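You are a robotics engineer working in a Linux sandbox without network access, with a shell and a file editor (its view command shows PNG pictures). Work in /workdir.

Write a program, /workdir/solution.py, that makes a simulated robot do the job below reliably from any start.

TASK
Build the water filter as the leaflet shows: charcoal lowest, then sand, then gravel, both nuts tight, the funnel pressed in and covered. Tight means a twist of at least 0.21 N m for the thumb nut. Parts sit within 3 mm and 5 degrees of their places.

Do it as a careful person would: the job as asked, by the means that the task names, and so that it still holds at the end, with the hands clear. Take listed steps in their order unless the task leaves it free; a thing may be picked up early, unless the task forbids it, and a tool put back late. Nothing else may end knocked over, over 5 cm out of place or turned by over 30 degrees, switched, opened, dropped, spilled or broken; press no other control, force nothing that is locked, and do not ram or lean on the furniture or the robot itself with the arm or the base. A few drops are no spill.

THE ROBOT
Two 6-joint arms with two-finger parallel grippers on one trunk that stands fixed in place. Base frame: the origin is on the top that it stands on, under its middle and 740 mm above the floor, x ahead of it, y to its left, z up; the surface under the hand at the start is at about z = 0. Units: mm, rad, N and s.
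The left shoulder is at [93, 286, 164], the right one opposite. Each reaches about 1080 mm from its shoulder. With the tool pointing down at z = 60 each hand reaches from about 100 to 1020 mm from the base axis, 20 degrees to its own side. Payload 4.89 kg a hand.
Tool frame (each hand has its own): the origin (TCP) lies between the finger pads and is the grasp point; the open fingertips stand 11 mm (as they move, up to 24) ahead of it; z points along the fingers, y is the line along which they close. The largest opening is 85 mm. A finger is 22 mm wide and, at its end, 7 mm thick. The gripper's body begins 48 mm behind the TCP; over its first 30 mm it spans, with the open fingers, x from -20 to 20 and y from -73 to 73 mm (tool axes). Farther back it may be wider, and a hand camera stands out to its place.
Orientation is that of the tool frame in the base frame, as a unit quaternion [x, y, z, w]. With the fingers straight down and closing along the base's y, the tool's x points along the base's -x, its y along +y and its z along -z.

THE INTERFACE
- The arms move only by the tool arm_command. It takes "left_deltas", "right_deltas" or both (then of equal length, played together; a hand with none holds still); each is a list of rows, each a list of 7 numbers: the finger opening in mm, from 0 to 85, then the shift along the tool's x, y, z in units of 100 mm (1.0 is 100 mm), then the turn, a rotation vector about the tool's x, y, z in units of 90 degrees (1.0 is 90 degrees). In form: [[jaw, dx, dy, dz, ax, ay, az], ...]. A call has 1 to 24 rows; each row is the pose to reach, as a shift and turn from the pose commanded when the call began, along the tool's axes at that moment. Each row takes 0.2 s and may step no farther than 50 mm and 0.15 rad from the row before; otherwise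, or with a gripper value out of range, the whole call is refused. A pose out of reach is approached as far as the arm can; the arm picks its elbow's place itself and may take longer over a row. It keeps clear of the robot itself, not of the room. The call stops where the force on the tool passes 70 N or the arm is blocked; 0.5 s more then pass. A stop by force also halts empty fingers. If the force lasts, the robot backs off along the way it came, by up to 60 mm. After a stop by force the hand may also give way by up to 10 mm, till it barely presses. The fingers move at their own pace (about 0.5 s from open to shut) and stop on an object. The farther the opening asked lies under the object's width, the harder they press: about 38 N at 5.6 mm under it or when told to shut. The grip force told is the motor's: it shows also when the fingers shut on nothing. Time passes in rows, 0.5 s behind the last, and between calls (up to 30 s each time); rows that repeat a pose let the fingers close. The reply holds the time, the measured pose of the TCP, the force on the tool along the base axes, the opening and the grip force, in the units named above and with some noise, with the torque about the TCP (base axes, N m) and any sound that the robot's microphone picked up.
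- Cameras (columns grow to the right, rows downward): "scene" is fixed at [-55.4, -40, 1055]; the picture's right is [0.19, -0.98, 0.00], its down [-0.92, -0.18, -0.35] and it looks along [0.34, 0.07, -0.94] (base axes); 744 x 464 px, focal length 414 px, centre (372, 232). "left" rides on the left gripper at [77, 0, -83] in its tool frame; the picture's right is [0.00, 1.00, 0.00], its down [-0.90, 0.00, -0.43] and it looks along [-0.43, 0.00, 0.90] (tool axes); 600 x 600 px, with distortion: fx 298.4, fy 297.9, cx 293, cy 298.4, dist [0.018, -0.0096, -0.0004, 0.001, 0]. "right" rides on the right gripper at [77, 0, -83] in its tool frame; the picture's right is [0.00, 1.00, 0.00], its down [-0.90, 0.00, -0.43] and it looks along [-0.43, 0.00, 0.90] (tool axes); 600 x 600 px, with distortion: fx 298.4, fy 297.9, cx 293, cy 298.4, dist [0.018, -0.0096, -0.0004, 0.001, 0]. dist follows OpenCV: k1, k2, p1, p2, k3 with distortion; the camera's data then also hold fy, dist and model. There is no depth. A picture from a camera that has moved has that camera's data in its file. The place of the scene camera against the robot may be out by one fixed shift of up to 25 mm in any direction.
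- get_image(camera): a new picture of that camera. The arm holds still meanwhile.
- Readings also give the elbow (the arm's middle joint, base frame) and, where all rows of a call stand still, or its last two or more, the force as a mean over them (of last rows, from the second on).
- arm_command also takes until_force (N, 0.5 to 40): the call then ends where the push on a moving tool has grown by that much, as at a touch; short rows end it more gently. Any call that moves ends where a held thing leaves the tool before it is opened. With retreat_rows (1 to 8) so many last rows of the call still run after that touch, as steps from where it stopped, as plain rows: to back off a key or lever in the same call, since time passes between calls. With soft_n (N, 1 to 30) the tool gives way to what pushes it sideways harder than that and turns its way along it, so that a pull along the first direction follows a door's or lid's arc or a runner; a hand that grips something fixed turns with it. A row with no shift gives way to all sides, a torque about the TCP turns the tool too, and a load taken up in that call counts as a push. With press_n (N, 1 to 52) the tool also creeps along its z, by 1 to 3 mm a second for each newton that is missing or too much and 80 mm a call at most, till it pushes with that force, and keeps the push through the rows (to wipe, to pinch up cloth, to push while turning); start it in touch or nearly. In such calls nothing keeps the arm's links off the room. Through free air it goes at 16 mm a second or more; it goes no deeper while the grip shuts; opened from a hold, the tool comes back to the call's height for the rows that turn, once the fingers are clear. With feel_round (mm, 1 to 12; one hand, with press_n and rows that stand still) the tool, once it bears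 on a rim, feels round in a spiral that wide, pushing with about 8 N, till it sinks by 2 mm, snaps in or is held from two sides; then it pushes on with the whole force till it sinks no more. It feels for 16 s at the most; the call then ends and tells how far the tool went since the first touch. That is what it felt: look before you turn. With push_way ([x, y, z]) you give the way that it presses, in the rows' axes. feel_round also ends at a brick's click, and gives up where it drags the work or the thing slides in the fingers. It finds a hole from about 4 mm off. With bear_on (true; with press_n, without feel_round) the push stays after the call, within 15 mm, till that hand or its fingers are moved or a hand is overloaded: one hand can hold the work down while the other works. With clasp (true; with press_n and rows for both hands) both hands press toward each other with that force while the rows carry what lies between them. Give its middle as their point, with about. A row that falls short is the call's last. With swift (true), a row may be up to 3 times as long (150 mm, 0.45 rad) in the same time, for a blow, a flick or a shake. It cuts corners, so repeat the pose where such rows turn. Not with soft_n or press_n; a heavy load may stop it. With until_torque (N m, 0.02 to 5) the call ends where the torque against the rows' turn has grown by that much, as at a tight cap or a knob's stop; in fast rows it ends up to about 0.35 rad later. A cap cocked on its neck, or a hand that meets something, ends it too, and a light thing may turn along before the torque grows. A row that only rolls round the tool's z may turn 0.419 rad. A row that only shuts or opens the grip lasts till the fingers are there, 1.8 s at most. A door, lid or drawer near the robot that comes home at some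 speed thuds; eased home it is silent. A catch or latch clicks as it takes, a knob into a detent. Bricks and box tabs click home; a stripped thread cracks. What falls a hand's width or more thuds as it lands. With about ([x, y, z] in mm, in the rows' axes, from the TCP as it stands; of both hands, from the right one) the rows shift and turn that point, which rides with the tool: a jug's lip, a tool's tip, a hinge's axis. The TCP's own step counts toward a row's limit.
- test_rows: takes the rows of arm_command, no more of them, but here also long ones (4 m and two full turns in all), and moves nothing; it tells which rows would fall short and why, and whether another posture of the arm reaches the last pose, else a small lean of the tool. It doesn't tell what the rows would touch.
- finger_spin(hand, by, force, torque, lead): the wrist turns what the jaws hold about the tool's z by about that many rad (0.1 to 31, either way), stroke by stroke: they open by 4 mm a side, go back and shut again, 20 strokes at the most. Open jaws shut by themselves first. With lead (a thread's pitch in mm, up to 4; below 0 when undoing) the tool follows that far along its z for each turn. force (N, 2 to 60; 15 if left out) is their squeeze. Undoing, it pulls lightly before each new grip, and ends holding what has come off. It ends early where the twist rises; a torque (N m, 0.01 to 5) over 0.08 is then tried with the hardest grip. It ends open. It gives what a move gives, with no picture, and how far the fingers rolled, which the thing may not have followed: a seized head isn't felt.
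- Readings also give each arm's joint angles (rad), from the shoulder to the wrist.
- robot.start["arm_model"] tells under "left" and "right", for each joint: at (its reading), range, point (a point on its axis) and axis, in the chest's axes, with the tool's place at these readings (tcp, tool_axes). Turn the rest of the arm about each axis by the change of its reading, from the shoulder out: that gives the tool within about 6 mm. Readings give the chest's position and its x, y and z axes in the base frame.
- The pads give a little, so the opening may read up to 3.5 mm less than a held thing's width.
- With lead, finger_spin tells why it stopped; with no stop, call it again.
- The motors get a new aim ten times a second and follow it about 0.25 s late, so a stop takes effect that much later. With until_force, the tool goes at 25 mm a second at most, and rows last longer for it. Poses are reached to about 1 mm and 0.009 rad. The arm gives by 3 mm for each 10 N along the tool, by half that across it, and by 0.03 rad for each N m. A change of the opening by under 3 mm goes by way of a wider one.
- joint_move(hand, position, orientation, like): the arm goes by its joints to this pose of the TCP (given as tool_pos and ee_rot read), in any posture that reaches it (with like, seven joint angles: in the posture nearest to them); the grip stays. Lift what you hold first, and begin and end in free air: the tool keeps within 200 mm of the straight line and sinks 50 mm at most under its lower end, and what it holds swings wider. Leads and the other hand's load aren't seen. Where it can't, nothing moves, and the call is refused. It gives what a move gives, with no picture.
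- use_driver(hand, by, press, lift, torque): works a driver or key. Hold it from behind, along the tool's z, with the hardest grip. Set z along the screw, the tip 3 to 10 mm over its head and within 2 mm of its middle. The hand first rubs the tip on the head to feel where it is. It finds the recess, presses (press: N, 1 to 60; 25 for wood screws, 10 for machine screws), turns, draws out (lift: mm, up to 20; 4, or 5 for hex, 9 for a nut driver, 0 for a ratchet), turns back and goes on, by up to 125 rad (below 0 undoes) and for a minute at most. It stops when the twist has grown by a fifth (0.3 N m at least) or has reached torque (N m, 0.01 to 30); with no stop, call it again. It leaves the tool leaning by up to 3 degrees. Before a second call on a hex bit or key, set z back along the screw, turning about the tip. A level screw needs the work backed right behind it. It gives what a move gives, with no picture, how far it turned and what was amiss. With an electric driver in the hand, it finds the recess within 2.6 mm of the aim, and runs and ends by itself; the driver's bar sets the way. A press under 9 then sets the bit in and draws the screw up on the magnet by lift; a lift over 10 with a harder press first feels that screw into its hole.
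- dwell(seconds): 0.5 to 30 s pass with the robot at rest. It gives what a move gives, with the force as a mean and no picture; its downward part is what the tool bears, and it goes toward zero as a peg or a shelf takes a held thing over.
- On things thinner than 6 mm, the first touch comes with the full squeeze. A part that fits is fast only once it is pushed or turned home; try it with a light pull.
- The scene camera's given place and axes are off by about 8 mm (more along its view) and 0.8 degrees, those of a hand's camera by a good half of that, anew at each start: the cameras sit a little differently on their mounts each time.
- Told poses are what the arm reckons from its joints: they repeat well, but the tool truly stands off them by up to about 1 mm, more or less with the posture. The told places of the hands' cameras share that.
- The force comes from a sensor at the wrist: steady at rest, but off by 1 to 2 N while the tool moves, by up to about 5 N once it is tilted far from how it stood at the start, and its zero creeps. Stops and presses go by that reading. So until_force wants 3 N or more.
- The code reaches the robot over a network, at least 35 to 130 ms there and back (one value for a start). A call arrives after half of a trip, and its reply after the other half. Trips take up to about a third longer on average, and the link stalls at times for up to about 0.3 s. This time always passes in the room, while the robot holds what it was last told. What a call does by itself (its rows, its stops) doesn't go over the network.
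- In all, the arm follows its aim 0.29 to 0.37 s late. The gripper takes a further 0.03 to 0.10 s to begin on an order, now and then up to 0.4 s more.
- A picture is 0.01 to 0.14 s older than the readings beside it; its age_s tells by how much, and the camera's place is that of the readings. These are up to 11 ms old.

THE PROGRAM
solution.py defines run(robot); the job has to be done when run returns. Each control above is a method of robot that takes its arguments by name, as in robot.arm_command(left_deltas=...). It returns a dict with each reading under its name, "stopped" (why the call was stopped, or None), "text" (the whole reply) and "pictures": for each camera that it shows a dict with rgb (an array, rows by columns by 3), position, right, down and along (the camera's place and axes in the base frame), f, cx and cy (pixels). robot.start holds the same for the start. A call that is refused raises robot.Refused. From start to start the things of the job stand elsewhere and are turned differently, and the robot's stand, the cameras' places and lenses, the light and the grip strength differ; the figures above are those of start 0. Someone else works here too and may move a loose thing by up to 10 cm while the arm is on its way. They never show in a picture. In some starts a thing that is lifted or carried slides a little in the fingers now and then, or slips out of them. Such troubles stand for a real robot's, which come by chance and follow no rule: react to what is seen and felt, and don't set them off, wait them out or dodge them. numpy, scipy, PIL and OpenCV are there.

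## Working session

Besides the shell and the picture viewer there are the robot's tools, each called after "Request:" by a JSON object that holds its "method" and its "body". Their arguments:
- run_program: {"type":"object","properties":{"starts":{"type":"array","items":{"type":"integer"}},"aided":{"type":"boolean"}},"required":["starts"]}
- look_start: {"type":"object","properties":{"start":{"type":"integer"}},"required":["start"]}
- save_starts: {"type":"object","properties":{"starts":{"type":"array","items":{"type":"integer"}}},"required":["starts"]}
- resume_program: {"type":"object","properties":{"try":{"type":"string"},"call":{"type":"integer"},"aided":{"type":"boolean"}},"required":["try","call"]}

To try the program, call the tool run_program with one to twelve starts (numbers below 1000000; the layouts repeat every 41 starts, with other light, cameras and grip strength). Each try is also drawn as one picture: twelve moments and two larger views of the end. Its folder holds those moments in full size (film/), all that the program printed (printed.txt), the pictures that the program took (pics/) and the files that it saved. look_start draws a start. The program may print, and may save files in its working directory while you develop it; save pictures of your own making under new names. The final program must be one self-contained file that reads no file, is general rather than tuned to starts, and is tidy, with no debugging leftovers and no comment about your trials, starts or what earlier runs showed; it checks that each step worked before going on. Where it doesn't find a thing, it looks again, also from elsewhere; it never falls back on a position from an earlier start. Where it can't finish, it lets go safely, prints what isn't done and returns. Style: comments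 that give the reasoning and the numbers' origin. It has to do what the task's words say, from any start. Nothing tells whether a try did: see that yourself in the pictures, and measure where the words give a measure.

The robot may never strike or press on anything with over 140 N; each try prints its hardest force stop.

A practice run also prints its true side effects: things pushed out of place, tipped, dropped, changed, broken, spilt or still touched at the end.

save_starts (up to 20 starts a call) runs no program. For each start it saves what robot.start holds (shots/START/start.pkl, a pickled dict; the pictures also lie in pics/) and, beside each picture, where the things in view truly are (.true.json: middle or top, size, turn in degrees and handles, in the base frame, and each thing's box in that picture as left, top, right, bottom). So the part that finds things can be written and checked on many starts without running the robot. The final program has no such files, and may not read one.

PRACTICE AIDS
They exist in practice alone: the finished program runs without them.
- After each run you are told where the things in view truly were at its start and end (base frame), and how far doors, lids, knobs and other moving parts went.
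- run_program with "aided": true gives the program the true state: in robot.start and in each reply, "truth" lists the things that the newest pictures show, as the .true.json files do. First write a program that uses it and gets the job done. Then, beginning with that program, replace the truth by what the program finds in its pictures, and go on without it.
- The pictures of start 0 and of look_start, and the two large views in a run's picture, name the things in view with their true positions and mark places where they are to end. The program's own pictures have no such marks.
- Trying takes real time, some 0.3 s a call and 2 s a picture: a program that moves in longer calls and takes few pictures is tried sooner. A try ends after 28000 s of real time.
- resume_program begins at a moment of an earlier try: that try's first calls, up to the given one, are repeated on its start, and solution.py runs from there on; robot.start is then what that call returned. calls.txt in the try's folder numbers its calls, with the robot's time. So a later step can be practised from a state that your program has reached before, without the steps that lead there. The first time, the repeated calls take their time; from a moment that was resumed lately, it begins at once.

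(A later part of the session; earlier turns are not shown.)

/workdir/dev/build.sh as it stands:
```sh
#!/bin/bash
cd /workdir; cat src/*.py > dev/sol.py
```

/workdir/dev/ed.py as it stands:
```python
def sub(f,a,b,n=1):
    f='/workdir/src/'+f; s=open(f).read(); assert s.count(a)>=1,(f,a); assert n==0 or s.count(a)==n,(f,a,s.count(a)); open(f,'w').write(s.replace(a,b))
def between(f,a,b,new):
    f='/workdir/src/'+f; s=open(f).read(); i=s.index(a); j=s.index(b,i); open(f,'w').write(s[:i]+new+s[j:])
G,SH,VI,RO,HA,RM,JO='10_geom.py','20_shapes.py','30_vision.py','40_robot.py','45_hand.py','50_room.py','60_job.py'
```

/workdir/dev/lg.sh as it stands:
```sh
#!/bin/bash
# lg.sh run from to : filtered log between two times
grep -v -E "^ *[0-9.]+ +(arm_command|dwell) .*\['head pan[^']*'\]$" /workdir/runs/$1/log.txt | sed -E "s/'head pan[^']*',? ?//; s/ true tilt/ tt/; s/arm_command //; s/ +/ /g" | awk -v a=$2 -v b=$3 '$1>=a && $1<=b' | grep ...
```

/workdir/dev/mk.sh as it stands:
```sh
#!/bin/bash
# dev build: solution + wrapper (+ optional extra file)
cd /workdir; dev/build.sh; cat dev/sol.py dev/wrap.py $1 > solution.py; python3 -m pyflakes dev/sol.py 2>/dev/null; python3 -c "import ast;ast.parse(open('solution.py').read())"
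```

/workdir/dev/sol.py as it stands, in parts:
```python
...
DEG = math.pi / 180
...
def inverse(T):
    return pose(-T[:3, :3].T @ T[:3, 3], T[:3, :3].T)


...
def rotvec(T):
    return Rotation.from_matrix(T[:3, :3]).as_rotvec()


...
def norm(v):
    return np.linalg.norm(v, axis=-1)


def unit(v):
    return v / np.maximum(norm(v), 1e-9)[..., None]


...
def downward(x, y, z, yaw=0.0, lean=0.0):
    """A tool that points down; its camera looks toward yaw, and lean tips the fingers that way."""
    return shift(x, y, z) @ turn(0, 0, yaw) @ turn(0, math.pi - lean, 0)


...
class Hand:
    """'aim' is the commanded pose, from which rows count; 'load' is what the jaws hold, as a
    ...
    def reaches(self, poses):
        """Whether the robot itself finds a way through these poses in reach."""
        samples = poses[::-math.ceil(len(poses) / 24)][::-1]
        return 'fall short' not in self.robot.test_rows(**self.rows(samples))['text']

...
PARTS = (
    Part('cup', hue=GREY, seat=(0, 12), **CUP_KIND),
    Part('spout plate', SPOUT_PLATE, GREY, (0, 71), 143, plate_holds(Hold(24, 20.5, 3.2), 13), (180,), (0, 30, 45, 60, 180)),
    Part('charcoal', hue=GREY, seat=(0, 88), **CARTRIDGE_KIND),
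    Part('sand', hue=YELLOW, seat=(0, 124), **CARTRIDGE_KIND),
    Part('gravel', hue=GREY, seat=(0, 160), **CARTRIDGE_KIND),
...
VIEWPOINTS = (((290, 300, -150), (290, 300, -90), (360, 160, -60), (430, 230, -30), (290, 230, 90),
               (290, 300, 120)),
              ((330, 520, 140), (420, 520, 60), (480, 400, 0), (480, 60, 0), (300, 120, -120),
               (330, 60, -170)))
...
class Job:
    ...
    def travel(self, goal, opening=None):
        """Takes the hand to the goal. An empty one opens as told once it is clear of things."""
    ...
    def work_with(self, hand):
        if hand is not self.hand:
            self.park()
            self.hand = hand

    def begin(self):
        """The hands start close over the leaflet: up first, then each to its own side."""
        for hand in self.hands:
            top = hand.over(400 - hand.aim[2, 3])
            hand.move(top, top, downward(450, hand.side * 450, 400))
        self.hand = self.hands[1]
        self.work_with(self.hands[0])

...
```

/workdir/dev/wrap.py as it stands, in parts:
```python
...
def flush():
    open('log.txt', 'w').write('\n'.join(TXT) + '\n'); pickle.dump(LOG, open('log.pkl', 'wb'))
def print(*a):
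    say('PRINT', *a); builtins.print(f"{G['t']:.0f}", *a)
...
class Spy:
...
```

```bash
cd /workdir/dev; python3 - <<'E'
from ed import *
between(HA,"    def rows(self, poses):","    def reaches(",'''    def rows(self, poses):
        rows, last = [], np.zeros(3)
        for step in inverse(self.aim) @ np.array(poses):
            # Past half a turn the rotation vector goes on growing rather than flip to the short way.
            short = rotvec(step)
            last = min(short, short - 2 * math.pi * unit(short), key=lambda v: norm(v - last))
            rows.append([self.jaw, *(step[:3, 3] / 100).tolist(), *(last / (math.pi / 2)).tolist()])
        return {f'{self.name}_deltas': rows}

''')
E
cat > exp7.py <<'E'

def run(robot):
    job = Job(Spy(robot)); G['part'] = PARTS[0]
    Hand.look = lambda s: None
    job.begin()
    try:
        for rep in range(2):
          for vp in VIEWPOINTS:
            for hand in sorted(job.hands, key=lambda h: h is not job.hand):
                job.work_with(hand)
                for x, y, yaw in vp: job.travel(downward(x, hand.side * y, 330, hand.side * yaw * DEG, -0.25), 85)
    except Setback as e: print(e, x, y, yaw)
    builtins.print('\n'.join(l[:250] for l in TXT[:12])); flush()
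E
./mk.sh dev/exp7.py
```

```text
(no output)
```

Request:
{"method": "run_program", "body": {"starts": [1], "aided": true}}

```text
start 1: the program ran to its end; ended at 262 s after 124 calls; force stops 0; side effects: none; picture: runs/018_start1/film.png
truly, at the start (base frame, mm): filter stand middle [345.0, 20.0, 111.0], turned -90.0 degrees; steel cup middle [260.0, -111.0, 26.0], turned -87.0 degrees; spacer sleeve middle [379.0, 341.0, 59.0], turned -80.0 degrees; spacer sleeve middle [388.0, 291.0, 59.0], turned -80.0 degrees; spout plate middle [114.0, 133.0, 12.0], turned -1.0 degrees; top plate middle [200.0, 345.0, 13.0], turned 18.0 degrees; charcoal cartridge middle [370.0, -129.0, 22.0], turned 120.0 degrees; sand cartridge middle [218.0, 33.0, 22.0], turned 100.0 degrees; gravel cartridge middle [167.0, -56.0, 22.0], turned 68.0 degrees; thumb nut middle [441.0, -103.0, 8.0], turned 108.0 degrees; thumb nut middle [473.0, -3.0, 8.0], turned 50.0 degrees; funnel middle [239.0, 253.0, 31.0], turned 23.0 degrees; leaflet middle [615.0, 28.0, 133.0], turned -91.0 degrees; red fuse middle [397.0, -390.0, 23.0], turned -90.0 degrees; blue fuse middle [397.0, -426.0, 23.0], turned -90.0 degrees; yellow fuse middle [397.0, -462.0, 23.0], turned -90.0 degrees
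truly, at the end (base frame, mm): filter stand middle [345.0, 20.0, 111.0], turned -90.0 degrees; steel cup middle [260.0, -111.0, 26.0], turned -87.0 degrees; spacer sleeve middle [379.0, 341.0, 59.0], turned -80.0 degrees; spacer sleeve middle [388.0, 291.0, 59.0], turned -80.0 degrees; spout plate middle [114.0, 133.0, 12.0], turned -1.0 degrees; top plate middle [200.0, 345.0, 13.0], turned 18.0 degrees; charcoal cartridge middle [370.0, -129.0, 22.0], turned 120.0 degrees; sand cartridge middle [218.0, 33.0, 22.0], turned 100.0 degrees; gravel cartridge middle [167.0, -56.0, 22.0], turned 68.0 degrees; funnel lid middle [129.0, -153.0, 14.0], turned 106.0 degrees; thumb nut middle [441.0, -103.0, 8.0], turned 108.0 degrees; thumb nut middle [473.0, -3.0, 8.0], turned 50.0 degrees; funnel middle [239.0, 253.0, 31.0], turned 23.0 degrees; leaflet middle [615.0, 28.0, 133.0], turned -91.0 degrees; parts holder middle [308.0, 257.0, 14.0], turned -80.0 degrees
```

```bash
cd /workdir; grep -c . runs/018_start1/log.txt; head -5 runs/018_start1/log.txt | cut -c1-200; dev/mk.sh dev/exp6.py; grep -n "Past half a turn" solution.py; tail -3 solution.py
```

```text
0

908:            # Past half a turn the rotation vector goes on growing rather than flip to the short way.
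    self.reply = self.robot.arm_command(**rows); self.resync(); say('INJECT', G['part'].name, self.aim[:3, 3])
    self.open(self.held_width + 8); raise Setback('it was let fall')
Hand.send = send
```

Request:
{"method": "run_program", "body": {"starts": [1,4,5,6,7,8,9,10,11,16,37,39], "aided": true}}

```text
start 1: the program ran to its end; ended at 1784 s after 705 calls; force stops 0; side effects: none; picture: runs/019_start1/film.png
truly, at the start (base frame, mm): filter stand middle [345.0, 20.0, 111.0], turned -90.0 degrees; steel cup middle [260.0, -111.0, 26.0], turned -87.0 degrees; spacer sleeve middle [379.0, 341.0, 59.0], turned -80.0 degrees; spacer sleeve middle [388.0, 291.0, 59.0], turned -80.0 degrees; spout plate middle [114.0, 133.0, 12.0], turned -1.0 degrees; top plate middle [200.0, 345.0, 13.0], turned 18.0 degrees; charcoal cartridge middle [370.0, -129.0, 22.0], turned 120.0 degrees; sand cartridge middle [218.0, 33.0, 22.0], turned 100.0 degrees; gravel cartridge middle [167.0, -56.0, 22.0], turned 68.0 degrees; thumb nut middle [441.0, -103.0, 8.0], turned 108.0 degrees; thumb nut middle [473.0, -3.0, 8.0], turned 50.0 degrees; funnel middle [239.0, 253.0, 31.0], turned 23.0 degrees; leaflet middle [615.0, 28.0, 133.0], turned -91.0 degrees; red fuse middle [397.0, -390.0, 23.0], turned -90.0 degrees; blue fuse middle [397.0, -426.0, 23.0], turned -90.0 degrees; yellow fuse middle [397.0, -462.0, 23.0], turned -90.0 degrees
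truly, at the end (base frame, mm): filter stand middle [344.0, 20.0, 111.0], turned -90.0 degrees; steel cup middle [344.0, 19.0, 38.0], turned -72.0 degrees; spacer sleeve middle [344.0, 76.0, 142.0], turned -37.0 degrees; spacer sleeve middle [344.0, -36.0, 142.0], turned 176.0 degrees; spout plate middle [344.0, 19.0, 83.0], turned -89.0 degrees; top plate middle [344.0, 20.0, 206.0], turned -90.0 degrees; charcoal cartridge middle [345.0, 19.0, 109.0], turned 123.0 degrees; sand cartridge middle [345.0, 20.0, 145.0], turned 84.0 degrees; gravel cartridge middle [345.0, 20.0, 181.0], turned 53.0 degrees; funnel lid middle [344.0, 19.0, 264.0], turned 104.0 degrees; thumb nut middle [344.0, 76.0, 212.0], turned 62.0 degrees; funnel middle [344.0, 20.0, 232.0], turned 82.0 degrees
548 top plate: it left the fingers
714 top plate: it does not come free
1001 first nut: it left the fingers
1784 The filter is built.

start 4: the program ran to its end; ended at 1693 s after 646 calls; force stops 0; side effects: none; picture: runs/019_start4/film.png
truly, at the start (base frame, mm): filter stand middle [278.0, 22.0, 111.0], turned -90.0 degrees; steel cup middle [118.0, -41.0, 26.0], turned 160.0 degrees; spacer sleeve middle [352.0, 323.0, 59.0], turned -98.0 degrees; spacer sleeve middle [345.0, 274.0, 59.0], turned -98.0 degrees; spout plate middle [175.0, 301.0, 20.0], turned 60.0 degrees; top plate middle [256.0, 247.0, 27.0], turned -77.0 degrees; charcoal cartridge middle [496.0, -295.0, 22.0], turned 80.0 degrees; sand cartridge middle [383.0, -34.0, 22.0], turned -50.0 degrees; gravel cartridge middle [376.0, -142.0, 22.0], turned -66.0 degrees; funnel lid middle [180.0, -168.0, 14.0], turned 119.0 degrees; thumb nut middle [389.0, -233.0, 8.0], turned 53.0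 degrees; thumb nut middle [110.0, -214.0, 8.0], turned -179.0 degrees; funnel middle [521.0, 352.0, 26.0], turned 175.0 degrees; leaflet middle [566.0, 20.0, 133.0], turned -90.0 degrees; red fuse middle [347.0, -390.0, 23.0], turned -90.0 degrees; blue fuse middle [347.0, -426.0, 23.0], turned -90.0 degrees
truly, at the end (base frame, mm): filter stand middle [278.0, 21.0, 111.0], turned -90.0 degrees; steel cup middle [277.0, 21.0, 38.0], turned 170.0 degrees; spout plate middle [277.0, 21.0, 83.0], turned -90.0 degrees; top plate middle [277.0, 22.0, 206.0], turned -90.0 degrees; charcoal cartridge middle [277.0, 20.0, 109.0], turned 124.0 degrees; sand cartridge middle [277.0, 20.0, 145.0], turned -34.0 degrees; gravel cartridge middle [277.0, 21.0, 181.0], turned -55.0 degrees; funnel lid middle [277.0, 22.0, 264.0], turned 136.0 degrees; thumb nut middle [277.0, 77.0, 212.0], turned 43.0 degrees; thumb nut middle [278.0, -35.0, 212.0], turned -169.0 degrees; funnel middle [277.0, 22.0, 232.0], turned 116.0 degrees
151 cup: it was let fall
277 spout plate: it was let fall
528 charcoal: it was let fall
1693 The filter is built.

start 5: the program ran to its end; ended at 1598 s after 778 calls; force stops 0; side effects: none; picture: runs/019_start5/film.png
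truly, at the start (base frame, mm): filter stand middle [288.0, 10.0, 111.0], turned 85.0 degrees; steel cup middle [277.0, -167.0, 26.0], turned 64.0 degrees; spacer sleeve middle [432.0, 317.0, 59.0], turned -93.0 degrees; spacer sleeve middle [430.0, 267.0, 59.0], turned -93.0 degrees; spout plate middle [252.0, 299.0, 20.0], turned -35.0 degrees; top plate middle [449.0, 45.0, 10.0], turned -88.0 degrees; charcoal cartridge middle [454.0, -192.0, 22.0], turned -151.0 degrees; sand cartridge middle [162.0, -14.0, 22.0], turned -152.0 degrees; gravel cartridge middle [117.0, -154.0, 22.0], turned -126.0 degrees; funnel lid middle [335.0, -261.0, 14.0], turned 73.0 degrees; thumb nut middle [437.0, -295.0, 8.0], turned -30.0 degrees; thumb nut middle [402.0, -84.0, 8.0], turned 145.0 degrees; funnel middle [552.0, 312.0, 26.0], turned 129.0 degrees; leaflet middle [611.0, 35.0, 133.0], turned -88.0 degrees; parts holder middle [344.0, 251.0, 14.0], turned -93.0 degrees; red fuse middle [397.0, -390.0, 23.0], turned -90.0 degrees
truly, at the end (base frame, mm): filter stand middle [288.0, 10.0, 111.0], turned 85.0 degrees; steel cup middle [287.0, 9.0, 38.0], turned 74.0 degrees; spacer sleeve middle [432.0, 317.0, 59.0], turned -92.0 degrees; spacer sleeve middle [430.0, 267.0, 59.0], turned -92.0 degrees; spout plate middle [172.0, 65.0, 12.0], turned 125.0 degrees; top plate middle [449.0, 45.0, 10.0], turned -88.0 degrees; charcoal cartridge middle [454.0, -192.0, 22.0], turned -151.0 degrees; sand cartridge middle [160.0, -14.0, 22.0], turned -152.0 degrees; gravel cartridge middle [117.0, -154.0, 22.0], turned -126.0 degrees; funnel lid middle [335.0, -261.0, 14.0], turned 73.0 degrees; thumb nut middle [437.0, -295.0, 8.0], turned -30.0 degrees; thumb nut middle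 [402.0, -84.0, 8.0], turned 145.0 degrees; funnel middle [552.0, 312.0, 26.0], turned 129.0 degrees
192 spout plate: it was let fall
290 spout plate: it is not where it was
394 spout plate: it is not where it was
497 spout plate: the fingers did not get hold of it
587 spout plate: no hand can grip it where it lies
765 spout plate: the fingers did not get hold of it
853 spout plate: no hand can grip it where it lies
1030 spout plate: the fingers did not get hold of it
1131 spout plate: no hand can grip it where it lies
1315 spout plate: the fingers did not get hold of it
1403 spout plate: no hand can grip it where it lies
1587 spout plate: it is not where it was
1598 Not done: spout plate, charcoal, sand, gravel, first sleeve, second sleeve, top plate, first nut, second nut, funnel, lid

start 6: the simulator could not run this start; take another

start 7: the simulator could not run this start; take another

start 8: the program ran to its end; ended at 2586 s after 1136 calls; force stops 0; side effects: none; picture: runs/019_start8/film.png
truly, at the start (base frame, mm): filter stand middle [349.0, -13.0, 111.0], turned 136.0 degrees; steel cup middle [443.0, -190.0, 26.0], turned 14.0 degrees; spacer sleeve middle [388.0, 302.0, 59.0], turned -94.0 degrees; spacer sleeve middle [385.0, 252.0, 59.0], turned -94.0 degrees; spout plate middle [119.0, 139.0, 12.0], turned 33.0 degrees; top plate middle [320.0, 216.0, 27.0], turned 92.0 degrees; charcoal cartridge middle [241.0, -217.0, 22.0], turned 32.0 degrees; sand cartridge middle [200.0, 25.0, 22.0], turned -39.0 degrees; gravel cartridge middle [597.0, -300.0, 22.0], turned -44.0 degrees; funnel lid middle [425.0, -318.0, 14.0], turned 2.0 degrees; thumb nut middle [481.0, -83.0, 8.0], turned -57.0 degrees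; thumb nut middle [263.0, -147.0, 8.0], turned 7.0 degrees; funnel middle [467.0, 404.0, 26.0], turned -126.0 degrees; leaflet middle [614.0, -10.0, 133.0], turned -90.0 degrees; red fuse middle [397.0, -390.0, 23.0], turned -90.0 degrees; blue fuse middle [397.0, -426.0, 23.0], turned -90.0 degrees
truly, at the end (base frame, mm): filter stand middle [348.0, -14.0, 111.0], turned 136.0 degrees; steel cup middle [348.0, -13.0, 38.0], turned 0.0 degrees; spacer sleeve middle [308.0, 25.0, 142.0], turned -171.0 degrees; spacer sleeve middle [389.0, -52.0, 142.0], turned -81.0 degrees; spout plate middle [348.0, -13.0, 83.0], turned -44.0 degrees; top plate middle [348.0, -13.0, 206.0], turned -44.0 degrees; charcoal cartridge middle [348.0, -14.0, 109.0], turned 58.0 degrees; sand cartridge middle [348.0, -13.0, 145.0], turned -99.0 degrees; gravel cartridge middle [348.0, -14.0, 181.0], turned -73.0 degrees; funnel lid middle [349.0, -13.0, 264.0], turned 33.0 degrees; thumb nut middle [308.0, 25.0, 212.0], turned -3.0 degrees; thumb nut middle [389.0, -53.0, 212.0], turned 5.0 degrees; funnel middle [348.0, -13.0, 232.0], turned 69.0 degrees
146 cup: it was let fall
319 charcoal: it was let fall
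566 charcoal: the stand is not to be seen
826 gravel: it left the fingers
980 gravel: it left the fingers
1246 second sleeve: it was let fall
1794 second nut: it left the fingers
2164 funnel: it was let fall
2586 The filter is built.

start 9: the program ran to its end; ended at 1961 s after 821 calls; force stops 0; side effects: wf lower was dropped, not set down; wf spacer1 was dropped, not set down; wf charcoal was dropped, not set down; picture: runs/019_start9/film.png
truly, at the start (base frame, mm): filter stand middle [344.0, 24.0, 111.0], turned -87.0 degrees; steel cup middle [242.0, -186.0, 26.0], turned 110.0 degrees; spacer sleeve middle [333.0, 356.0, 59.0], turned -83.0 degrees; spacer sleeve middle [339.0, 306.0, 59.0], turned -83.0 degrees; spout plate middle [543.0, 320.0, 12.0], turned 53.0 degrees; top plate middle [267.0, 379.0, 19.0], turned 90.0 degrees; charcoal cartridge middle [513.0, -288.0, 22.0], turned -143.0 degrees; sand cartridge middle [352.0, -193.0, 22.0], turned 122.0 degrees; gravel cartridge middle [297.0, -291.0, 22.0], turned 176.0 degrees; funnel lid middle [381.0, -277.0, 14.0], turned -87.0 degrees; thumb nut middle [213.0, -31.0, 8.0], turned -7.0 degrees; thumb nut middle [339.0, -98.0, 8.0], turned -101.0 degrees; leaflet middle [588.0, -16.0, 133.0], turned -88.0 degrees; red fuse middle [397.0, -390.0, 23.0], turned -90.0 degrees; blue fuse middle [397.0, -426.0, 23.0], turned -90.0 degrees; battery cell middle [317.0, -390.0, 38.0], turned -90.0 degrees
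truly, at the end (base frame, mm): filter stand middle [343.0, 24.0, 111.0], turned -86.0 degrees; steel cup middle [343.0, 24.0, 38.0], turned 126.0 degrees; spacer sleeve middle [339.0, 80.0, 142.0], turned -80.0 degrees; spacer sleeve middle [347.0, -32.0, 142.0], turned -30.0 degrees; spout plate middle [343.0, 23.0, 83.0], turned 93.0 degrees; top plate middle [343.0, 24.0, 206.0], turned 94.0 degrees; charcoal cartridge middle [343.0, 24.0, 109.0], turned -92.0 degrees; sand cartridge middle [342.0, 24.0, 145.0], turned 155.0 degrees; gravel cartridge middle [343.0, 24.0, 181.0], turned -90.0 degrees; funnel lid middle [343.0, 24.0, 264.0], turned -38.0 degrees; thumb nut middle [347.0, -32.0, 212.0], turned 168.0 degrees; thumb nut middle [340.0, 79.0, 212.0], turned 65.0 degrees; funnel middle [343.0, 24.0, 232.0], turned 111.0 degrees
140 cup: it was let fall
328 spout plate: it was let fall
434 charcoal: the fingers did not get hold of it
551 charcoal: it was let fall
955 second sleeve: it was let fall
1164 top plate: the stand is not to be seen
1961 The filter is built.

start 10: the program ran to its end; ended at 1825 s after 735 calls; force stops 0; side effects: none; picture: runs/019_start10/film.png
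truly, at the start (base frame, mm): filter stand middle [390.0, 65.0, 111.0], turned -2.0 degrees; steel cup middle [405.0, -78.0, 26.0], turned 144.0 degrees; spacer sleeve middle [389.0, 367.0, 59.0], turned -112.0 degrees; spacer sleeve middle [370.0, 320.0, 59.0], turned -112.0 degrees; spout plate middle [231.0, 279.0, 17.0], turned 6.0 degrees; top plate middle [166.0, 99.0, 10.0], turned 35.0 degrees; charcoal cartridge middle [286.0, -164.0, 22.0], turned -69.0 degrees; sand cartridge middle [316.0, -75.0, 22.0], turned -28.0 degrees; gravel cartridge middle [159.0, -208.0, 22.0], turned 178.0 degrees; funnel lid middle [159.0, -56.0, 14.0], turned 55.0 degrees; thumb nut middle [509.0, -288.0, 8.0], turned 162.0 degrees; thumb nut middle [242.0, 80.0, 8.0], turned 177.0 degrees; funnel middle [327.0, 400.0, 31.0], turned 92.0 degrees; leaflet middle [610.0, 60.0, 133.0], turned -91.0 degrees; parts holder middle [284.0, 333.0, 14.0], turned -112.0 degrees; red fuse middle [397.0, -340.0, 23.0], turned -90.0 degrees
truly, at the end (base frame, mm): filter stand middle [390.0, 65.0, 111.0], turned -3.0 degrees; steel cup middle [390.0, 65.0, 38.0], turned 124.0 degrees; spacer sleeve middle [446.0, 62.0, 142.0], turned -145.0 degrees; spacer sleeve middle [334.0, 67.0, 142.0], turned -10.0 degrees; spout plate middle [389.0, 64.0, 83.0], turned -2.0 degrees; top plate middle [391.0, 64.0, 206.0], turned -3.0 degrees; charcoal cartridge middle [390.0, 64.0, 109.0], turned -57.0 degrees; sand cartridge middle [390.0, 64.0, 145.0], turned -12.0 degrees; gravel cartridge middle [391.0, 64.0, 181.0], turned -155.0 degrees; funnel lid middle [391.0, 65.0, 264.0], turned 165.0 degrees; thumb nut middle [446.0, 62.0, 212.0], turned 176.0 degrees; thumb nut middle [334.0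, 67.0, 212.0], turned 161.0 degrees; funnel middle [391.0, 64.0, 232.0], turned -105.0 degrees
138 cup: the fingers did not get hold of it
512 sand: it was let fall
648 gravel: it left the fingers
1622 lid: it was let fall
1825 The filter is built.

start 11: the program ran to its end; ended at 1768 s after 836 calls; force stops 0; side effects: none; picture: runs/019_start11/film.png
truly, at the start (base frame, mm): filter stand middle [345.0, 20.0, 111.0], turned -90.0 degrees; steel cup middle [409.0, -177.0, 26.0], turned -47.0 degrees; spacer sleeve middle [420.0, 289.0, 59.0], turned -109.0 degrees; spacer sleeve middle [404.0, 242.0, 59.0], turned -109.0 degrees; spout plate middle [178.0, 185.0, 12.0], turned 19.0 degrees; top plate middle [330.0, 293.0, 25.0], turned -100.0 degrees; charcoal cartridge middle [248.0, -89.0, 22.0], turned -90.0 degrees; sand cartridge middle [400.0, -278.0, 22.0], turned -168.0 degrees; gravel cartridge middle [149.0, -50.0, 22.0], turned -81.0 degrees; funnel lid middle [597.0, -246.0, 14.0], turned 84.0 degrees; thumb nut middle [321.0, -107.0, 8.0], turned 174.0 degrees; thumb nut middle [457.0, 46.0, 8.0], turned -138.0 degrees; funnel middle [220.0, 59.0, 26.0], turned 59.0 degrees; leaflet middle [610.0, 42.0, 133.0], turned -92.0 degrees; parts holder middle [317.0, 251.0, 14.0], turned -109.0 degrees; red fuse middle [397.0, -390.0, 23.0], turned -90.0 degrees
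truly, at the end (base frame, mm): filter stand middle [345.0, 20.0, 111.0], turned -90.0 degrees; steel cup middle [346.0, 19.0, 38.0], turned -13.0 degrees; spacer sleeve middle [420.0, 289.0, 59.0], turned -109.0 degrees; spacer sleeve middle [404.0, 242.0, 59.0], turned -109.0 degrees; spout plate middle [259.0, 7.0, 13.0], turned -104.0 degrees; top plate middle [330.0, 293.0, 25.0], turned -100.0 degrees; charcoal cartridge middle [247.0, -91.0, 22.0], turned -90.0 degrees; sand cartridge middle [400.0, -278.0, 22.0], turned -168.0 degrees; gravel cartridge middle [149.0, -50.0, 22.0], turned -81.0 degrees; funnel lid middle [597.0, -246.0, 14.0], turned 84.0 degrees; thumb nut middle [321.0, -107.0, 8.0], turned 174.0 degrees; thumb nut middle [457.0, 46.0, 8.0], turned -138.0 degrees; funnel middle [217.0, 60.0, 26.0], turned 63.0 degrees
149 cup: it was let fall
279 spout plate: it was let fall
398 spout plate: the fingers did not get hold of it
474 spout plate: no hand can grip it where it lies
643 spout plate: the fingers did not get hold of it
732 spout plate: no hand can grip it where it lies
917 spout plate: the fingers did not get hold of it
1009 spout plate: no hand can grip it where it lies
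1135 spout plate: no hand can grip it where it lies
1328 spout plate: no hand can grip it where it lies
1479 spout plate: the fingers did not get hold of it
1617 spout plate: it is not where it was
1758 spout plate: it is not where it was
1768 Not done: spout plate, charcoal, sand, gravel, first sleeve, second sleeve, top plate, first nut, second nut, funnel, lid

start 16: the simulator could not run this start; take another

start 37: the program ran to its end; ended at 2290 s after 1086 calls; force stops 0; side effects: none; picture: runs/019_start37/film.png
truly, at the start (base frame, mm): filter stand middle [348.0, 7.0, 111.0], turned -96.0 degrees; steel cup middle [154.0, -42.0, 26.0], turned -175.0 degrees; spacer sleeve middle [385.0, 325.0, 59.0], turned -97.0 degrees; spacer sleeve middle [378.0, 275.0, 59.0], turned -97.0 degrees; spout plate middle [132.0, 72.0, 12.0], turned 171.0 degrees; top plate middle [172.0, 304.0, 24.0], turned 31.0 degrees; charcoal cartridge middle [457.0, 104.0, 22.0], turned -19.0 degrees; sand cartridge middle [235.0, -277.0, 22.0], turned -32.0 degrees; gravel cartridge middle [295.0, -175.0, 22.0], turned -41.0 degrees; funnel lid middle [406.0, -249.0, 14.0], turned -141.0 degrees; thumb nut middle [234.0, -95.0, 8.0], turned 15.0 degrees; thumb nut middle [457.0, -49.0, 8.0], turned 5.0 degrees; funnel middle [572.0, 279.0, 26.0], turned -136.0 degrees; leaflet middle [606.0, -22.0, 133.0], turned -91.0 degrees; parts holder middle [292.0, 265.0, 14.0], turned -97.0 degrees
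truly, at the end (base frame, mm): filter stand middle [348.0, 7.0, 111.0], turned -96.0 degrees; steel cup middle [347.0, 7.0, 38.0], turned 164.0 degrees; spacer sleeve middle [354.0, 63.0, 142.0], turned -58.0 degrees; spout plate middle [348.0, 8.0, 83.0], turned 84.0 degrees; top plate middle [190.0, 67.0, 10.0], turned -156.0 degrees; charcoal cartridge middle [347.0, 8.0, 110.0], turned 27.0 degrees; sand cartridge middle [347.0, 8.0, 146.0], turned -23.0 degrees; thumb nut middle [234.0, -95.0, 8.0], turned 15.0 degrees; funnel middle [572.0, 279.0, 26.0], turned -136.0 degrees
256 charcoal: it was let fall
728 top plate: it was let fall
901 top plate: it left the fingers
992 top plate: no hand can grip it where it lies
1114 top plate: no hand can grip it where it lies
1452 top plate: the fingers did not get hold of it
1598 top plate: the fingers did not get hold of it
1747 top plate: the fingers did not get hold of it
1893 top plate: the fingers did not get hold of it
2030 top plate: the fingers did not get hold of it
2170 top plate: the fingers did not get hold of it
2259 top plate: no hand can grip it where it lies
2290 Not done: top plate, first nut, second nut, funnel, lid

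start 39: the simulator could not run this start; take another
```

```bash
cd /workdir; ls runs | grep 019; for s in 6 7 16 39; do ls runs/019_start$s 2>/dev/null | tr '\n' ' '; tail -n 3 runs/019_start$s/log.txt 2>/dev/null | cut -c1-160; done; dev/lg.sh 019_start5 185 780 200 | grep -v -E "route|stand 0|dwell"
```

```text
019_start1
019_start10
019_start11
019_start16
019_start37
019_start39
019_start4
019_start5
019_start6
019_start7
019_start8
019_start9
log.pkl log.txt pics printed.txt solution.py  456.4     arm_command {'until_force': 5} [320.0, 17.6, 191.5] F [0.8, -0.3, 0.6] w 51.8  ['stopped in row 4 (left hand): TOUCH']
 456.4      lower True height 0.4
 462.6 inspect:gravel pic 44
log.pkl log.txt pics printed.txt solution.py  406.7     arm_command {} [141.3, -41.2, 38.0] F [0.1, 1.7, 0.9] w 66.0  ['hardest press of base, trunk or arm so far: 133 N']
 408.2     arm_command {} [141.4, -2.5, 60.6] F [0.5, 1.6, 0.4] w 66.0  ['hardest press of base, trunk or arm so far: 133 N']
 408.2 survey:charcoal pic 36
log.pkl log.txt pics printed.txt solution.py  308.9    route None to [ 116.  -150.7   79.2] cpu 6.4
 308.9 PRINT spout plate: there is no free place to put it
 308.9 set_down:spout plate pic 30
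log.pkl log.txt pics printed.txt solution.py  752.0    route None to [ 271.2 -252.8   99.1] cpu 2.9
 752.0 PRINT top plate: there is no free place to put it
 752.0 set_down:top plate pic 67
 190.0 INJECT spout plate [290. 23.7 296. ]
 191.6 PRINT spout plate: it was let fall
 191.6 survey:spout plate pic 17
 264.6 cands spout plate [(0.51, [299.0, 255.0, 17.0], 8), (0.37, [367.0, 183.0, 13.0], 9)]
 264.6 spout plate 0.31 at [299. 255.3 17. ] tilt 8.5 | err [ 7. 189.3 -218. ] tt 0 dyaw -61.7
 264.6 grasp:spout plate pic 29
 264.6 grip left w 24 spin -45 lean 0 tool lean 8 risk 1.3 prospect 26 cpu 0.7
 290.3 hover spout plate 0.23 at [309.1 255.3 17. ] tilt 8.5 | err [ 17.1 189.3 -218. ] tt 0 dyaw -61.8 moved [-6.8 7.4 -0.9] [-0. -0. 0.2]
 290.3 PRINT spout plate: it is not where it was
 290.3 survey:spout plate pic 30
 365.6 cands spout plate [(0.49, [298.0, 256.0, 13.0], 172), (0.39, [364.0, 184.0, 12.0], 2)]
 365.6 spout plate 0.29 at [298.1 255.6 12.8] tilt 171.6 | err [ 6.1 189.6 -222.2] tt 0 dyaw -62.2
 365.6 grasp:spout plate pic 42
 365.6 grip right w 54 spin -180 lean 135 tool lean 42 risk 5.7 prospect -18 cpu 0.1
 387.2 {} [284.8, 177.7, 222.8] F [0.2, -0.8, 1.2] w 78.4 ['heard: thud']
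 394.3 hover spout plate 0.18 at [283. 251.1 12.8] tilt 171.6 | err [113. 182.1 0.8] tt 180 dyaw 60.3 moved [ 10.6 -5.1 -10.5] [-3.7 0.7 -4. ]
 394.3 PRINT spout plate: it is not where it was
 394.3 survey:spout plate pic 43
 472.0 cands spout plate [(0.81, [169.0, 69.0, 12.0], 0), (0.34, [298.0, 256.0, 13.0], 8)]
 472.0 spout plate 0.61 at [169.3 68.6 11.8] tilt 0.2 | err [-0.7 -0.4 -0.2] tt 180 dyaw 0.2
 472.0 grasp:spout plate pic 55
 472.0 grip left w 24 spin -135 lean 0 tool lean 0 risk 0.0 prospect 26 cpu 0.8
 483.1 hover spout plate 0.56 at [168.1 68.6 11.8] tilt 0.2 | err [-1.9 -0.4 -0.2] tt 180 dyaw 0.1 moved [ 1.1 -0.2 0. ] [-0. 0. 0.1]
 493.3 shut 13.6 0.0 [169.5 67.9 38.9] F [-0.6 0.1 7. ]
 497.1 PRINT spout plate: the fingers did not get hold of it
 497.1 survey:spout plate pic 56
 587.2 cands spout plate [(0.87, [169.0, 65.0, 12.0], 180), (0.34, [299.0, 256.0, 13.0], 9)]
 587.2 spout plate 0.67 at [169.5 65.3 11.8] tilt 179.8 | err [-1.5 -0.7 -0.2] tt 180 dyaw -0.2
 587.2 grasp:spout plate pic 68
 587.2 PRINT spout plate: no hand can grip it where it lies
 587.2 survey:spout plate pic 68
 706.2 cands spout plate [(0.66, [170.0, 66.0, 12.0], 0), (0.34, [298.0, 256.0, 13.0], 8)]
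 706.2 spout plate 0.46 at [170.3 65.6 11.8] tilt 0.2 | err [-0.7 -0.4 -0.2] tt 180 dyaw -0.2
 706.2 grasp:spout plate pic 80
 706.2 grip left w 24 spin 135 lean 0 tool lean 0 risk 0.0 prospect 26 cpu 0.9
 750.7 hover spout plate 0.60 at [169.6 66.2 11.8] tilt 0.2 | err [-1.4 0.2 -0.2] tt 180 dyaw -0.3 moved [ 0.5 -0.8 0. ] [-0. 0. 0.1]
 761.8 shut 14.4 2.1 [170. 65.7 39. ] F [ 0.1 -0.3 6.3]
 765.3 PRINT spout plate: the fingers did not get hold of it
 765.3 survey:spout plate pic 81
```

```bash
cd /workdir; for s in 1 4 5 6 7 8 9 10 11 16 37 39; do echo "== $s"; grep -E "INJECT|left the fingers|cands|MISSING" -A1 runs/019_start$s/log.txt | grep -E "INJECT|left the fingers|^ *[0-9.]+ +cands|MISSING" | sed -E 's/ +/ /g' | cut -c1-150 | head -9; done; tail -n 2 runs/019_start{6,7,16,39}/printed.txt | cut -c1-200
```

```text
== 1
 548.1 PRINT top plate: it left the fingers
 638.3 cands top plate [(0.94, [193.0, 344.0, 13.0], 8)]
 803.9 cands top plate [(0.96, [198.0, 345.0, 13.0], 8)]
1000.6 PRINT first nut: it left the fingers
1087.4 cands first nut [(0.88, [268.0, 28.0, 8.0], 0)]
== 4
 149.0 INJECT cup [278.8 21.5 219.2]
 226.9 cands cup [(0.8, [278.0, 20.0, 38.0], 0)]
 274.9 INJECT spout plate [197.9 272.7 221.5]
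 352.1 cands spout plate [(0.88, [174.0, 297.0, 21.0], 7)]
 526.6 INJECT charcoal [ 495.7 -295.3 182. ]
 617.0 cands charcoal [(0.8, [492.0, -315.0, 21.0], 0)]
== 5
 190.0 INJECT spout plate [290. 23.7 296. ]
 264.6 cands spout plate [(0.51, [299.0, 255.0, 17.0], 8), (0.37, [367.0, 183.0, 13.0], 9)]
 365.6 cands spout plate [(0.49, [298.0, 256.0, 13.0], 172), (0.39, [364.0, 184.0, 12.0], 2)]
 472.0 cands spout plate [(0.81, [169.0, 69.0, 12.0], 0), (0.34, [298.0, 256.0, 13.0], 8)]
 587.2 cands spout plate [(0.87, [169.0, 65.0, 12.0], 180), (0.34, [299.0, 256.0, 13.0], 9)]
 706.2 cands spout plate [(0.66, [170.0, 66.0, 12.0], 0), (0.34, [298.0, 256.0, 13.0], 8)]
 853.0 cands spout plate [(0.72, [171.0, 64.0, 12.0], 180), (0.33, [298.0, 256.0, 13.0], 8)]
 976.9 cands spout plate [(0.5, [172.0, 65.0, 12.0], 0), (0.34, [298.0, 256.0, 13.0], 8)]
1130.7 cands spout plate [(0.56, [170.0, 64.0, 12.0], 180), (0.33, [298.0, 256.0, 13.0], 4)]
== 6
 315.5 INJECT gravel [ 269.2 -310.9 215.1]
 399.1 cands gravel [(0.89, [294.0, -309.0, 21.0], 0), (0.4, [190.0, 204.0, 26.0], 90)]
== 7
 194.1 PRINT spout plate: it left the fingers
 265.4 cands spout plate [(1.05, [480.0, 263.0, 12.0], 1), (0.44, [485.0, -159.0, 35.0], 20)]
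== 8
 144.8 INJECT cup [349.7 -13.3 222.4]
 223.3 cands cup [(0.85, [350.0, -12.0, 38.0], 0)]
 317.4 INJECT charcoal [349.1 -13.1 248.4]
 394.2 cands charcoal [(0.81, [429.0, 79.0, 21.0], 180)]
 528.0 cands charcoal [(0.84, [204.0, -78.0, 26.0], 90)]
 826.2 PRINT gravel: it left the fingers
 913.1 cands gravel [(0.83, [586.0, -282.0, 21.0], 0)]
 980.0 PRINT gravel: it left the fingers
1072.2 cands gravel [(0.82, [577.0, -277.0, 21.0], 0)]
== 9
 138.3 INJECT cup [ 242.5 -186.5 81.5]
 214.8 cands cup [(0.9, [235.0, -190.0, 26.0], 0), (0.48, [364.0, -719.0, 30.0], 90)]
 326.6 INJECT spout plate [342.9 23.2 264.2]
 406.3 cands spout plate [(0.87, [344.0, 23.0, 83.0], 1), (0.41, [322.0, -672.0, 23.0], 168)]
 510.4 cands charcoal [(0.88, [521.0, -338.0, 21.0], 0)]
 549.0 INJECT charcoal [ 512.1 -259.6 336.3]
 640.8 cands charcoal [(0.88, [496.0, -343.0, 21.0], 0)]
 953.5 INJECT second sleeve [342.2 -29.5 350.9]
1043.8 cands second sleeve [(0.48, [383.0, 80.0, 66.0], 0), (0.42, [307.0, 291.0, 9.0], 90), (0.42, [503.0, -139.0, 14.0], 90)]
== 10
 211.8 cands sand []
 211.8 cands cup [(0.83, [356.0, -154.0, 26.0], 0)]
 211.8 MISSING sand {((316.0, -75.0, 22.0), 0)}
 457.8 cands sand [(0.45, [316.0, -76.0, 21.0], 0)]
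 510.8 INJECT sand [391.2 63.5 203.8]
 600.5 cands sand [(0.79, [390.0, 62.0, 145.0], 0), (0.36, [315.0, -719.0, 26.0], 90)]
 648.1 PRINT gravel: it left the fingers
 735.5 cands gravel [(0.76, [216.0, -181.0, 21.0], 0), (0.4, [181.0, 293.0, 26.0], 90)]
1619.9 INJECT lid [389.9 63.6 321.3]
== 11
 147.5 INJECT cup [347.2 19.9 237.4]
 223.9 cands cup [(0.83, [347.0, 20.0, 38.0], 0), (0.53, [369.0, -716.0, 27.0], 90), (0.52, [-58.0, 524.0, 37.0], 90), (0.44, [-85.0, 541.0, 27.0], 90
 277.8 INJECT spout plate [337.3 34.4 291.5]
 357.3 cands spout plate [(0.84, [260.0, 9.0, 13.0], 5), (0.43, [236.0, 212.0, 13.0], 5), (0.37, [379.0, -693.0, 16.0], 13), (0.38, [-97.0, 547.0, 21.
 474.1 cands spout plate [(0.89, [259.0, 7.0, 12.0], 175), (0.44, [370.0, -692.0, 15.0], 12), (0.46, [254.0, 205.0, 12.0], 178), (0.38, [-105.0, 552.0
 574.4 cands spout plate [(0.7, [260.0, 9.0, 13.0], 5), (0.39, [254.0, 204.0, 14.0], 15)]
 732.2 cands spout plate [(0.74, [259.0, 7.0, 12.0], 175), (0.43, [238.0, 211.0, 13.0], 7)]
 857.8 cands spout plate [(0.55, [260.0, 8.0, 13.0], 5), (0.56, [369.0, -703.0, 23.0], 168), (0.38, [255.0, 204.0, 12.0], 1)]
1008.9 cands spout plate [(0.57, [259.0, 7.0, 12.0], 175), (0.42, [242.0, 209.0, 12.0], 0), (0.39, [375.0, -687.0, 26.0], 15)]
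== 16
 139.5 INJECT cup [254. -72.6 81.6]
 213.3 cands cup [(0.73, [257.0, -65.0, 26.0], 0)]
== 37
 254.7 INJECT charcoal [405.4 53.4 264. ]
 330.3 cands charcoal [(0.85, [474.0, 93.0, 21.0], 0)]
 726.4 INJECT top plate [185.9 281.3 265.2]
 820.0 cands top plate [(1.01, [173.0, 308.0, 23.0], 11)]
 901.2 PRINT top plate: it left the fingers
 991.9 cands top plate [(1.01, [171.0, 316.0, 21.0], 21)]
1114.5 cands top plate [(0.86, [171.0, 316.0, 21.0], 21)]
1226.5 cands top plate [(0.88, [175.0, 313.0, 14.0], 159)]
1394.1 cands top plate [(0.99, [185.0, 72.0, 9.0], 180)]
== 39
 219.3 INJECT charcoal [ 321. -271.4 65.8]
 294.7 cands charcoal [(0.87, [320.0, -271.0, 21.0], 0), (0.44, [-89.0, 554.0, 30.0], 90)]
 557.0 INJECT second sleeve [388.7 313.8 144.2]
 646.9 cands second sleeve [(0.69, [389.0, 314.0, 60.0], 0), (0.36, [375.0, 260.0, 9.0], 90)]
==> runs/019_start6/printed.txt <==
317 gravel: it was let fall

==> runs/019_start7/printed.txt <==
194 spout plate: it left the fingers
395 charcoal: stopped in row 4 (right hand): the arm was blocked (hand on something outside); the commanded pose is now the measured one

==> runs/019_start16/printed.txt <==
309 spout plate: there is no free place to put it
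309 spout plate: there is no free place to put it

==> runs/019_start39/printed.txt <==
752 top plate: there is no free place to put it
752 top plate: there is no free place to put it
```

```bash
cd /workdir; dev/lg.sh 019_start7 100 410 220 | grep -v -E "stand 0|dwell" | tail -42; grep -m2 "hardest press" runs/019_start7/log.txt | cut -c1-250
```

```text
 172.8 hover spout plate 0.57 at [ 80.1 182.8 14.6] tilt 20.4 | err [-0.9 0.8 2.6] tt 21 dyaw 0.3 moved [ 1.5 1. -0.4] [-0. -0.1 -0.2]
 180.4 shut 54.0 31.6 [ 74.6 227.9 33.5] F [-0.3 -0.1 1.5]
 182.7 insert:spout plate pic 18
 182.7 set_down:spout plate pic 18
 182.7 route 428 to [459.5 303.2 80.7] cpu 0.4
 182.7 route 428 to [459.5 303.2 80.7] cpu 0.4
 193.0 {'until_force': 4} [415.2, 224.0, 344.5] F [0.2, -0.7, 0.7] w 44.4 ['heard: thud', 'stopped in row 20 (right hand): the held thing left the tool']
 194.1 PRINT spout plate: it left the fingers
 194.1 survey:spout plate pic 18
 265.4 cands spout plate [(1.05, [480.0, 263.0, 12.0], 1), (0.44, [485.0, -159.0, 35.0], 20)]
 265.4 spout plate 0.85 at [480. 262.7 11.9] tilt 0.7 | err [-0. 0.7 -0.1] tt 0 dyaw -0.3
 265.4 grasp:spout plate pic 30
 265.4 grip left w 24 spin -135 lean 0 tool lean 1 risk 0.0 prospect 26 cpu 0.7
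 290.8 hover spout plate 0.79 at [480. 263.6 11.9] tilt 0.7 | err [ 0. 1.6 -0.1] tt 0 dyaw -0.4 moved [-0.1 0.9 0. ] [ 0. -0. 0.1]
 298.3 {'until_force': 4} [479.8, 262.9, 39.8] F [0.4, 0.4, 0.4] w 38.4 ['stopped in row 11 (left hand): TOUCH']
 300.3 shut 24.0 28.7 [479.9 263.1 42.1] F [0.1 0.3 0.3]
 302.6 insert:spout plate pic 31
 302.6 route 358 to [ 345.6 -144.1 292.8] cpu 0.3
 309.3 load spout plate 0.63 at [ 346.5 -142.3 261.8] tilt 0.7 | err [ 0.5 1.7 -0.2] tt 1 dyaw 0.1 moved [0.1 2.1 0. ] [ 0. 0.9 -0. ]
 309.3 slid? spout plate 0.68 at [ 346.3 -142.5 263.1] tilt 0.0 | err [0.3 1.5 1.1] tt 1 dyaw 0.1 moved [ 0.1 -0.3 -1.3] [-0. -0.7 0.1]
 313.4 load spout plate 0.63 at [ 345.8 -143. 234.4] tilt 0.3 | err [0.8 2. 0.4] tt 0 dyaw -0.4 moved [ 0. 0. -0.] [ 0. 0.1 -0. ]
 313.4 slid? spout plate 0.72 at [ 345.6 -143.1 235.3] tilt 0.2 | err [0.6 1.9 1.3] tt 0 dyaw -0.4 moved [ 0.1 -0.2 -0.9] [ 0. -0.1 -0. ]
 325.7 {'until_force': 5} [345.8, -144.4, 113.1] F [0.1, 0.0, 0.7] w 24.0 ['stopped in row 9 (left hand): TOUCH']
 325.7 lower True height 1.1
 328.3 inspect:spout plate pic 33
 329.5 off [-0.1 -0.2 1.4] spout plate 0.73 at [ 346.4 -142.9 84.4] tilt 0.3 | err [0.4 2.1 1.4] tt 0 dyaw -0.3
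 329.5 grasp:charcoal pic 34
 329.5 grip right w 52 spin 105 lean 60 tool lean 60 risk 0.0 prospect 20.2 cpu 2.2
 363.8 hover charcoal 0.70 at [ 261. -339.2 21.4] tilt 0.0 | err [-1. -0.2 -0.6] tt 0 moved [ 0. -0. 0.] [0. 0. 0.]
 372.2 shut 51.2 34.4 [ 258.8 -331.9 26.9] F [1.2 1.7 0.9]
 374.5 insert:charcoal pic 35
 374.5 route 333 to [ 353.2 -141.2 278. ] cpu 0.5
 386.4 load charcoal 0.49 at [ 345.2 -140.8 273.3] tilt 0.3 | err [-0.8 1.2 2.3] tt 0 moved [ 2.6 0.6 -0. ] [-0. 0. -0.]
 386.4 slid? charcoal 0.57 at [ 341.6 -141.5 268.2] tilt 4.3 | err [-4.4 0.5 -2.8] tt 0 moved [-2.6 0.1 5.7] [-0. 4.2 -0. ]
 393.5 {'until_force': 4} [357.0, -141.5, 152.7] F [0.1, 0.2, -1.5] w 51.2 ['the right wrist leant on something, up to 56 N', 'hardest press of base, trunk or arm so far: 56 N']
 395.3 {'until_force': 4} [363.2, -138.8, 139.0] F [0.2, 0.5, -1.6] w 51.2 ['the right wrist leant on something, up to 141 N', 'hardest press of base, trunk or arm so far: 133 N', 'stopped in row 4 (right hand): the arm 
 395.3 PRINT charcoal: stopped in row 4 (right hand): the arm was blocked (hand on something outside); the commanded pose is now the measured one
 395.3 set_down:charcoal pic 36
 395.3 route 315 to [140.6 -41.8 74.7] cpu 0.1
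 395.3 route 315 to [140.6 -41.8 74.7] cpu 0.2
 405.6 {'until_force': 4} [141.3, -41.2, 38.1] F [0.4, 2.0, 1.5] w 50.8 ['hardest press of base, trunk or arm so far: 133 N', 'stopped in row 8 (right hand): TOUCH']
 408.2 survey:charcoal pic 36
 393.5     arm_command {'until_force': 4} [357.0, -141.5, 152.7] F [0.1, 0.2, -1.5] w 51.2  ['the right wrist leant on something, up to 56 N', 'hardest press of base, trunk or arm so far: 56 N']
 395.3     arm_command {'until_force': 4} [363.2, -138.8, 139.0] F [0.2, 0.5, -1.6] w 51.2  ['the right wrist leant on something, up to 141 N', 'hardest press of base, trunk or arm so far: 133 N', 'stopped in row 4 (right hand): the arm was blocked (
```

```bash
cd /workdir; for s in 1 4 5 6 7 8 9 10 11 16 37 39; do echo "$s $(stat -c %y runs/019_start$s/solution.py | cut -c12-19) $(stat -c %y runs/019_start$s/log.txt | cut -c12-19) $(ls runs/019_start$s/pics | wc -l)"; done; free -m | head -2; dev/lg.sh 019_start16 225 310 170 | grep -v -E "stand 0|dwell" | awk '!/route None/ || c++<3' | tail -22;  dev/lg.sh 019_start39 700 760 170 | grep -v -E "stand 0|dwell" | awk '!/route None/ || c++<3' | tail -14
```

```text
1 21:49:24 22:53:06 218
4 21:48:24 22:48:24 202
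5 21:48:59 22:44:08 320
6 21:49:32 22:04:36 96
7 21:48:22 22:01:51 102
8 21:48:24 23:09:38 386
9 21:48:57 22:56:01 280
10 21:48:52 22:52:32 250
11 21:48:23 22:45:53 338
16 21:49:35 23:28:10 66
37 21:48:53 22:57:39 394
39 21:49:29 23:16:43 140
               total        used        free      shared  buff/cache   available
Mem:            3984         299        3763          13          92        3685
 308.9 PRINT spout plate: there is no free place to put it
 308.9 set_down:spout plate pic 30
 308.9 PRINT spout plate: there is no free place to put it
 308.9 set_down:spout plate pic 30
 308.9 PRINT spout plate: there is no free place to put it
 308.9 set_down:spout plate pic 30
 308.9 PRINT spout plate: there is no free place to put it
 308.9 set_down:spout plate pic 30
 308.9 PRINT spout plate: there is no free place to put it
 308.9 set_down:spout plate pic 30
 308.9 PRINT spout plate: there is no free place to put it
 308.9 set_down:spout plate pic 30
 308.9 PRINT spout plate: there is no free place to put it
 308.9 set_down:spout plate pic 30
 308.9 PRINT spout plate: there is no free place to put it
 308.9 set_down:spout plate pic 30
 308.9 PRINT spout plate: there is no free place to put it
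 308.9 set_down:spout plate pic 30
 308.9 PRINT spout plate: there is no free place to put it
 308.9 set_down:spout plate pic 30
 308.9 PRINT spout plate: there is no free place to put it
 308.9 set_down:spout plate pic 30
 752.0 PRINT top plate: there is no free place to put it
 752.0 set_down:top plate pic 67
 752.0 PRINT top plate: there is no free place to put it
 752.0 set_down:top plate pic 67
 752.0 PRINT top plate: there is no free place to put it
 752.0 set_down:top plate pic 67
 752.0 PRINT top plate: there is no free place to put it
 752.0 set_down:top plate pic 67
 752.0 PRINT top plate: there is no free place to put it
 752.0 set_down:top plate pic 67
 752.0 PRINT top plate: there is no free place to put it
 752.0 set_down:top plate pic 67
 752.0 PRINT top plate: there is no free place to put it
 752.0 set_down:top plate pic 67
```

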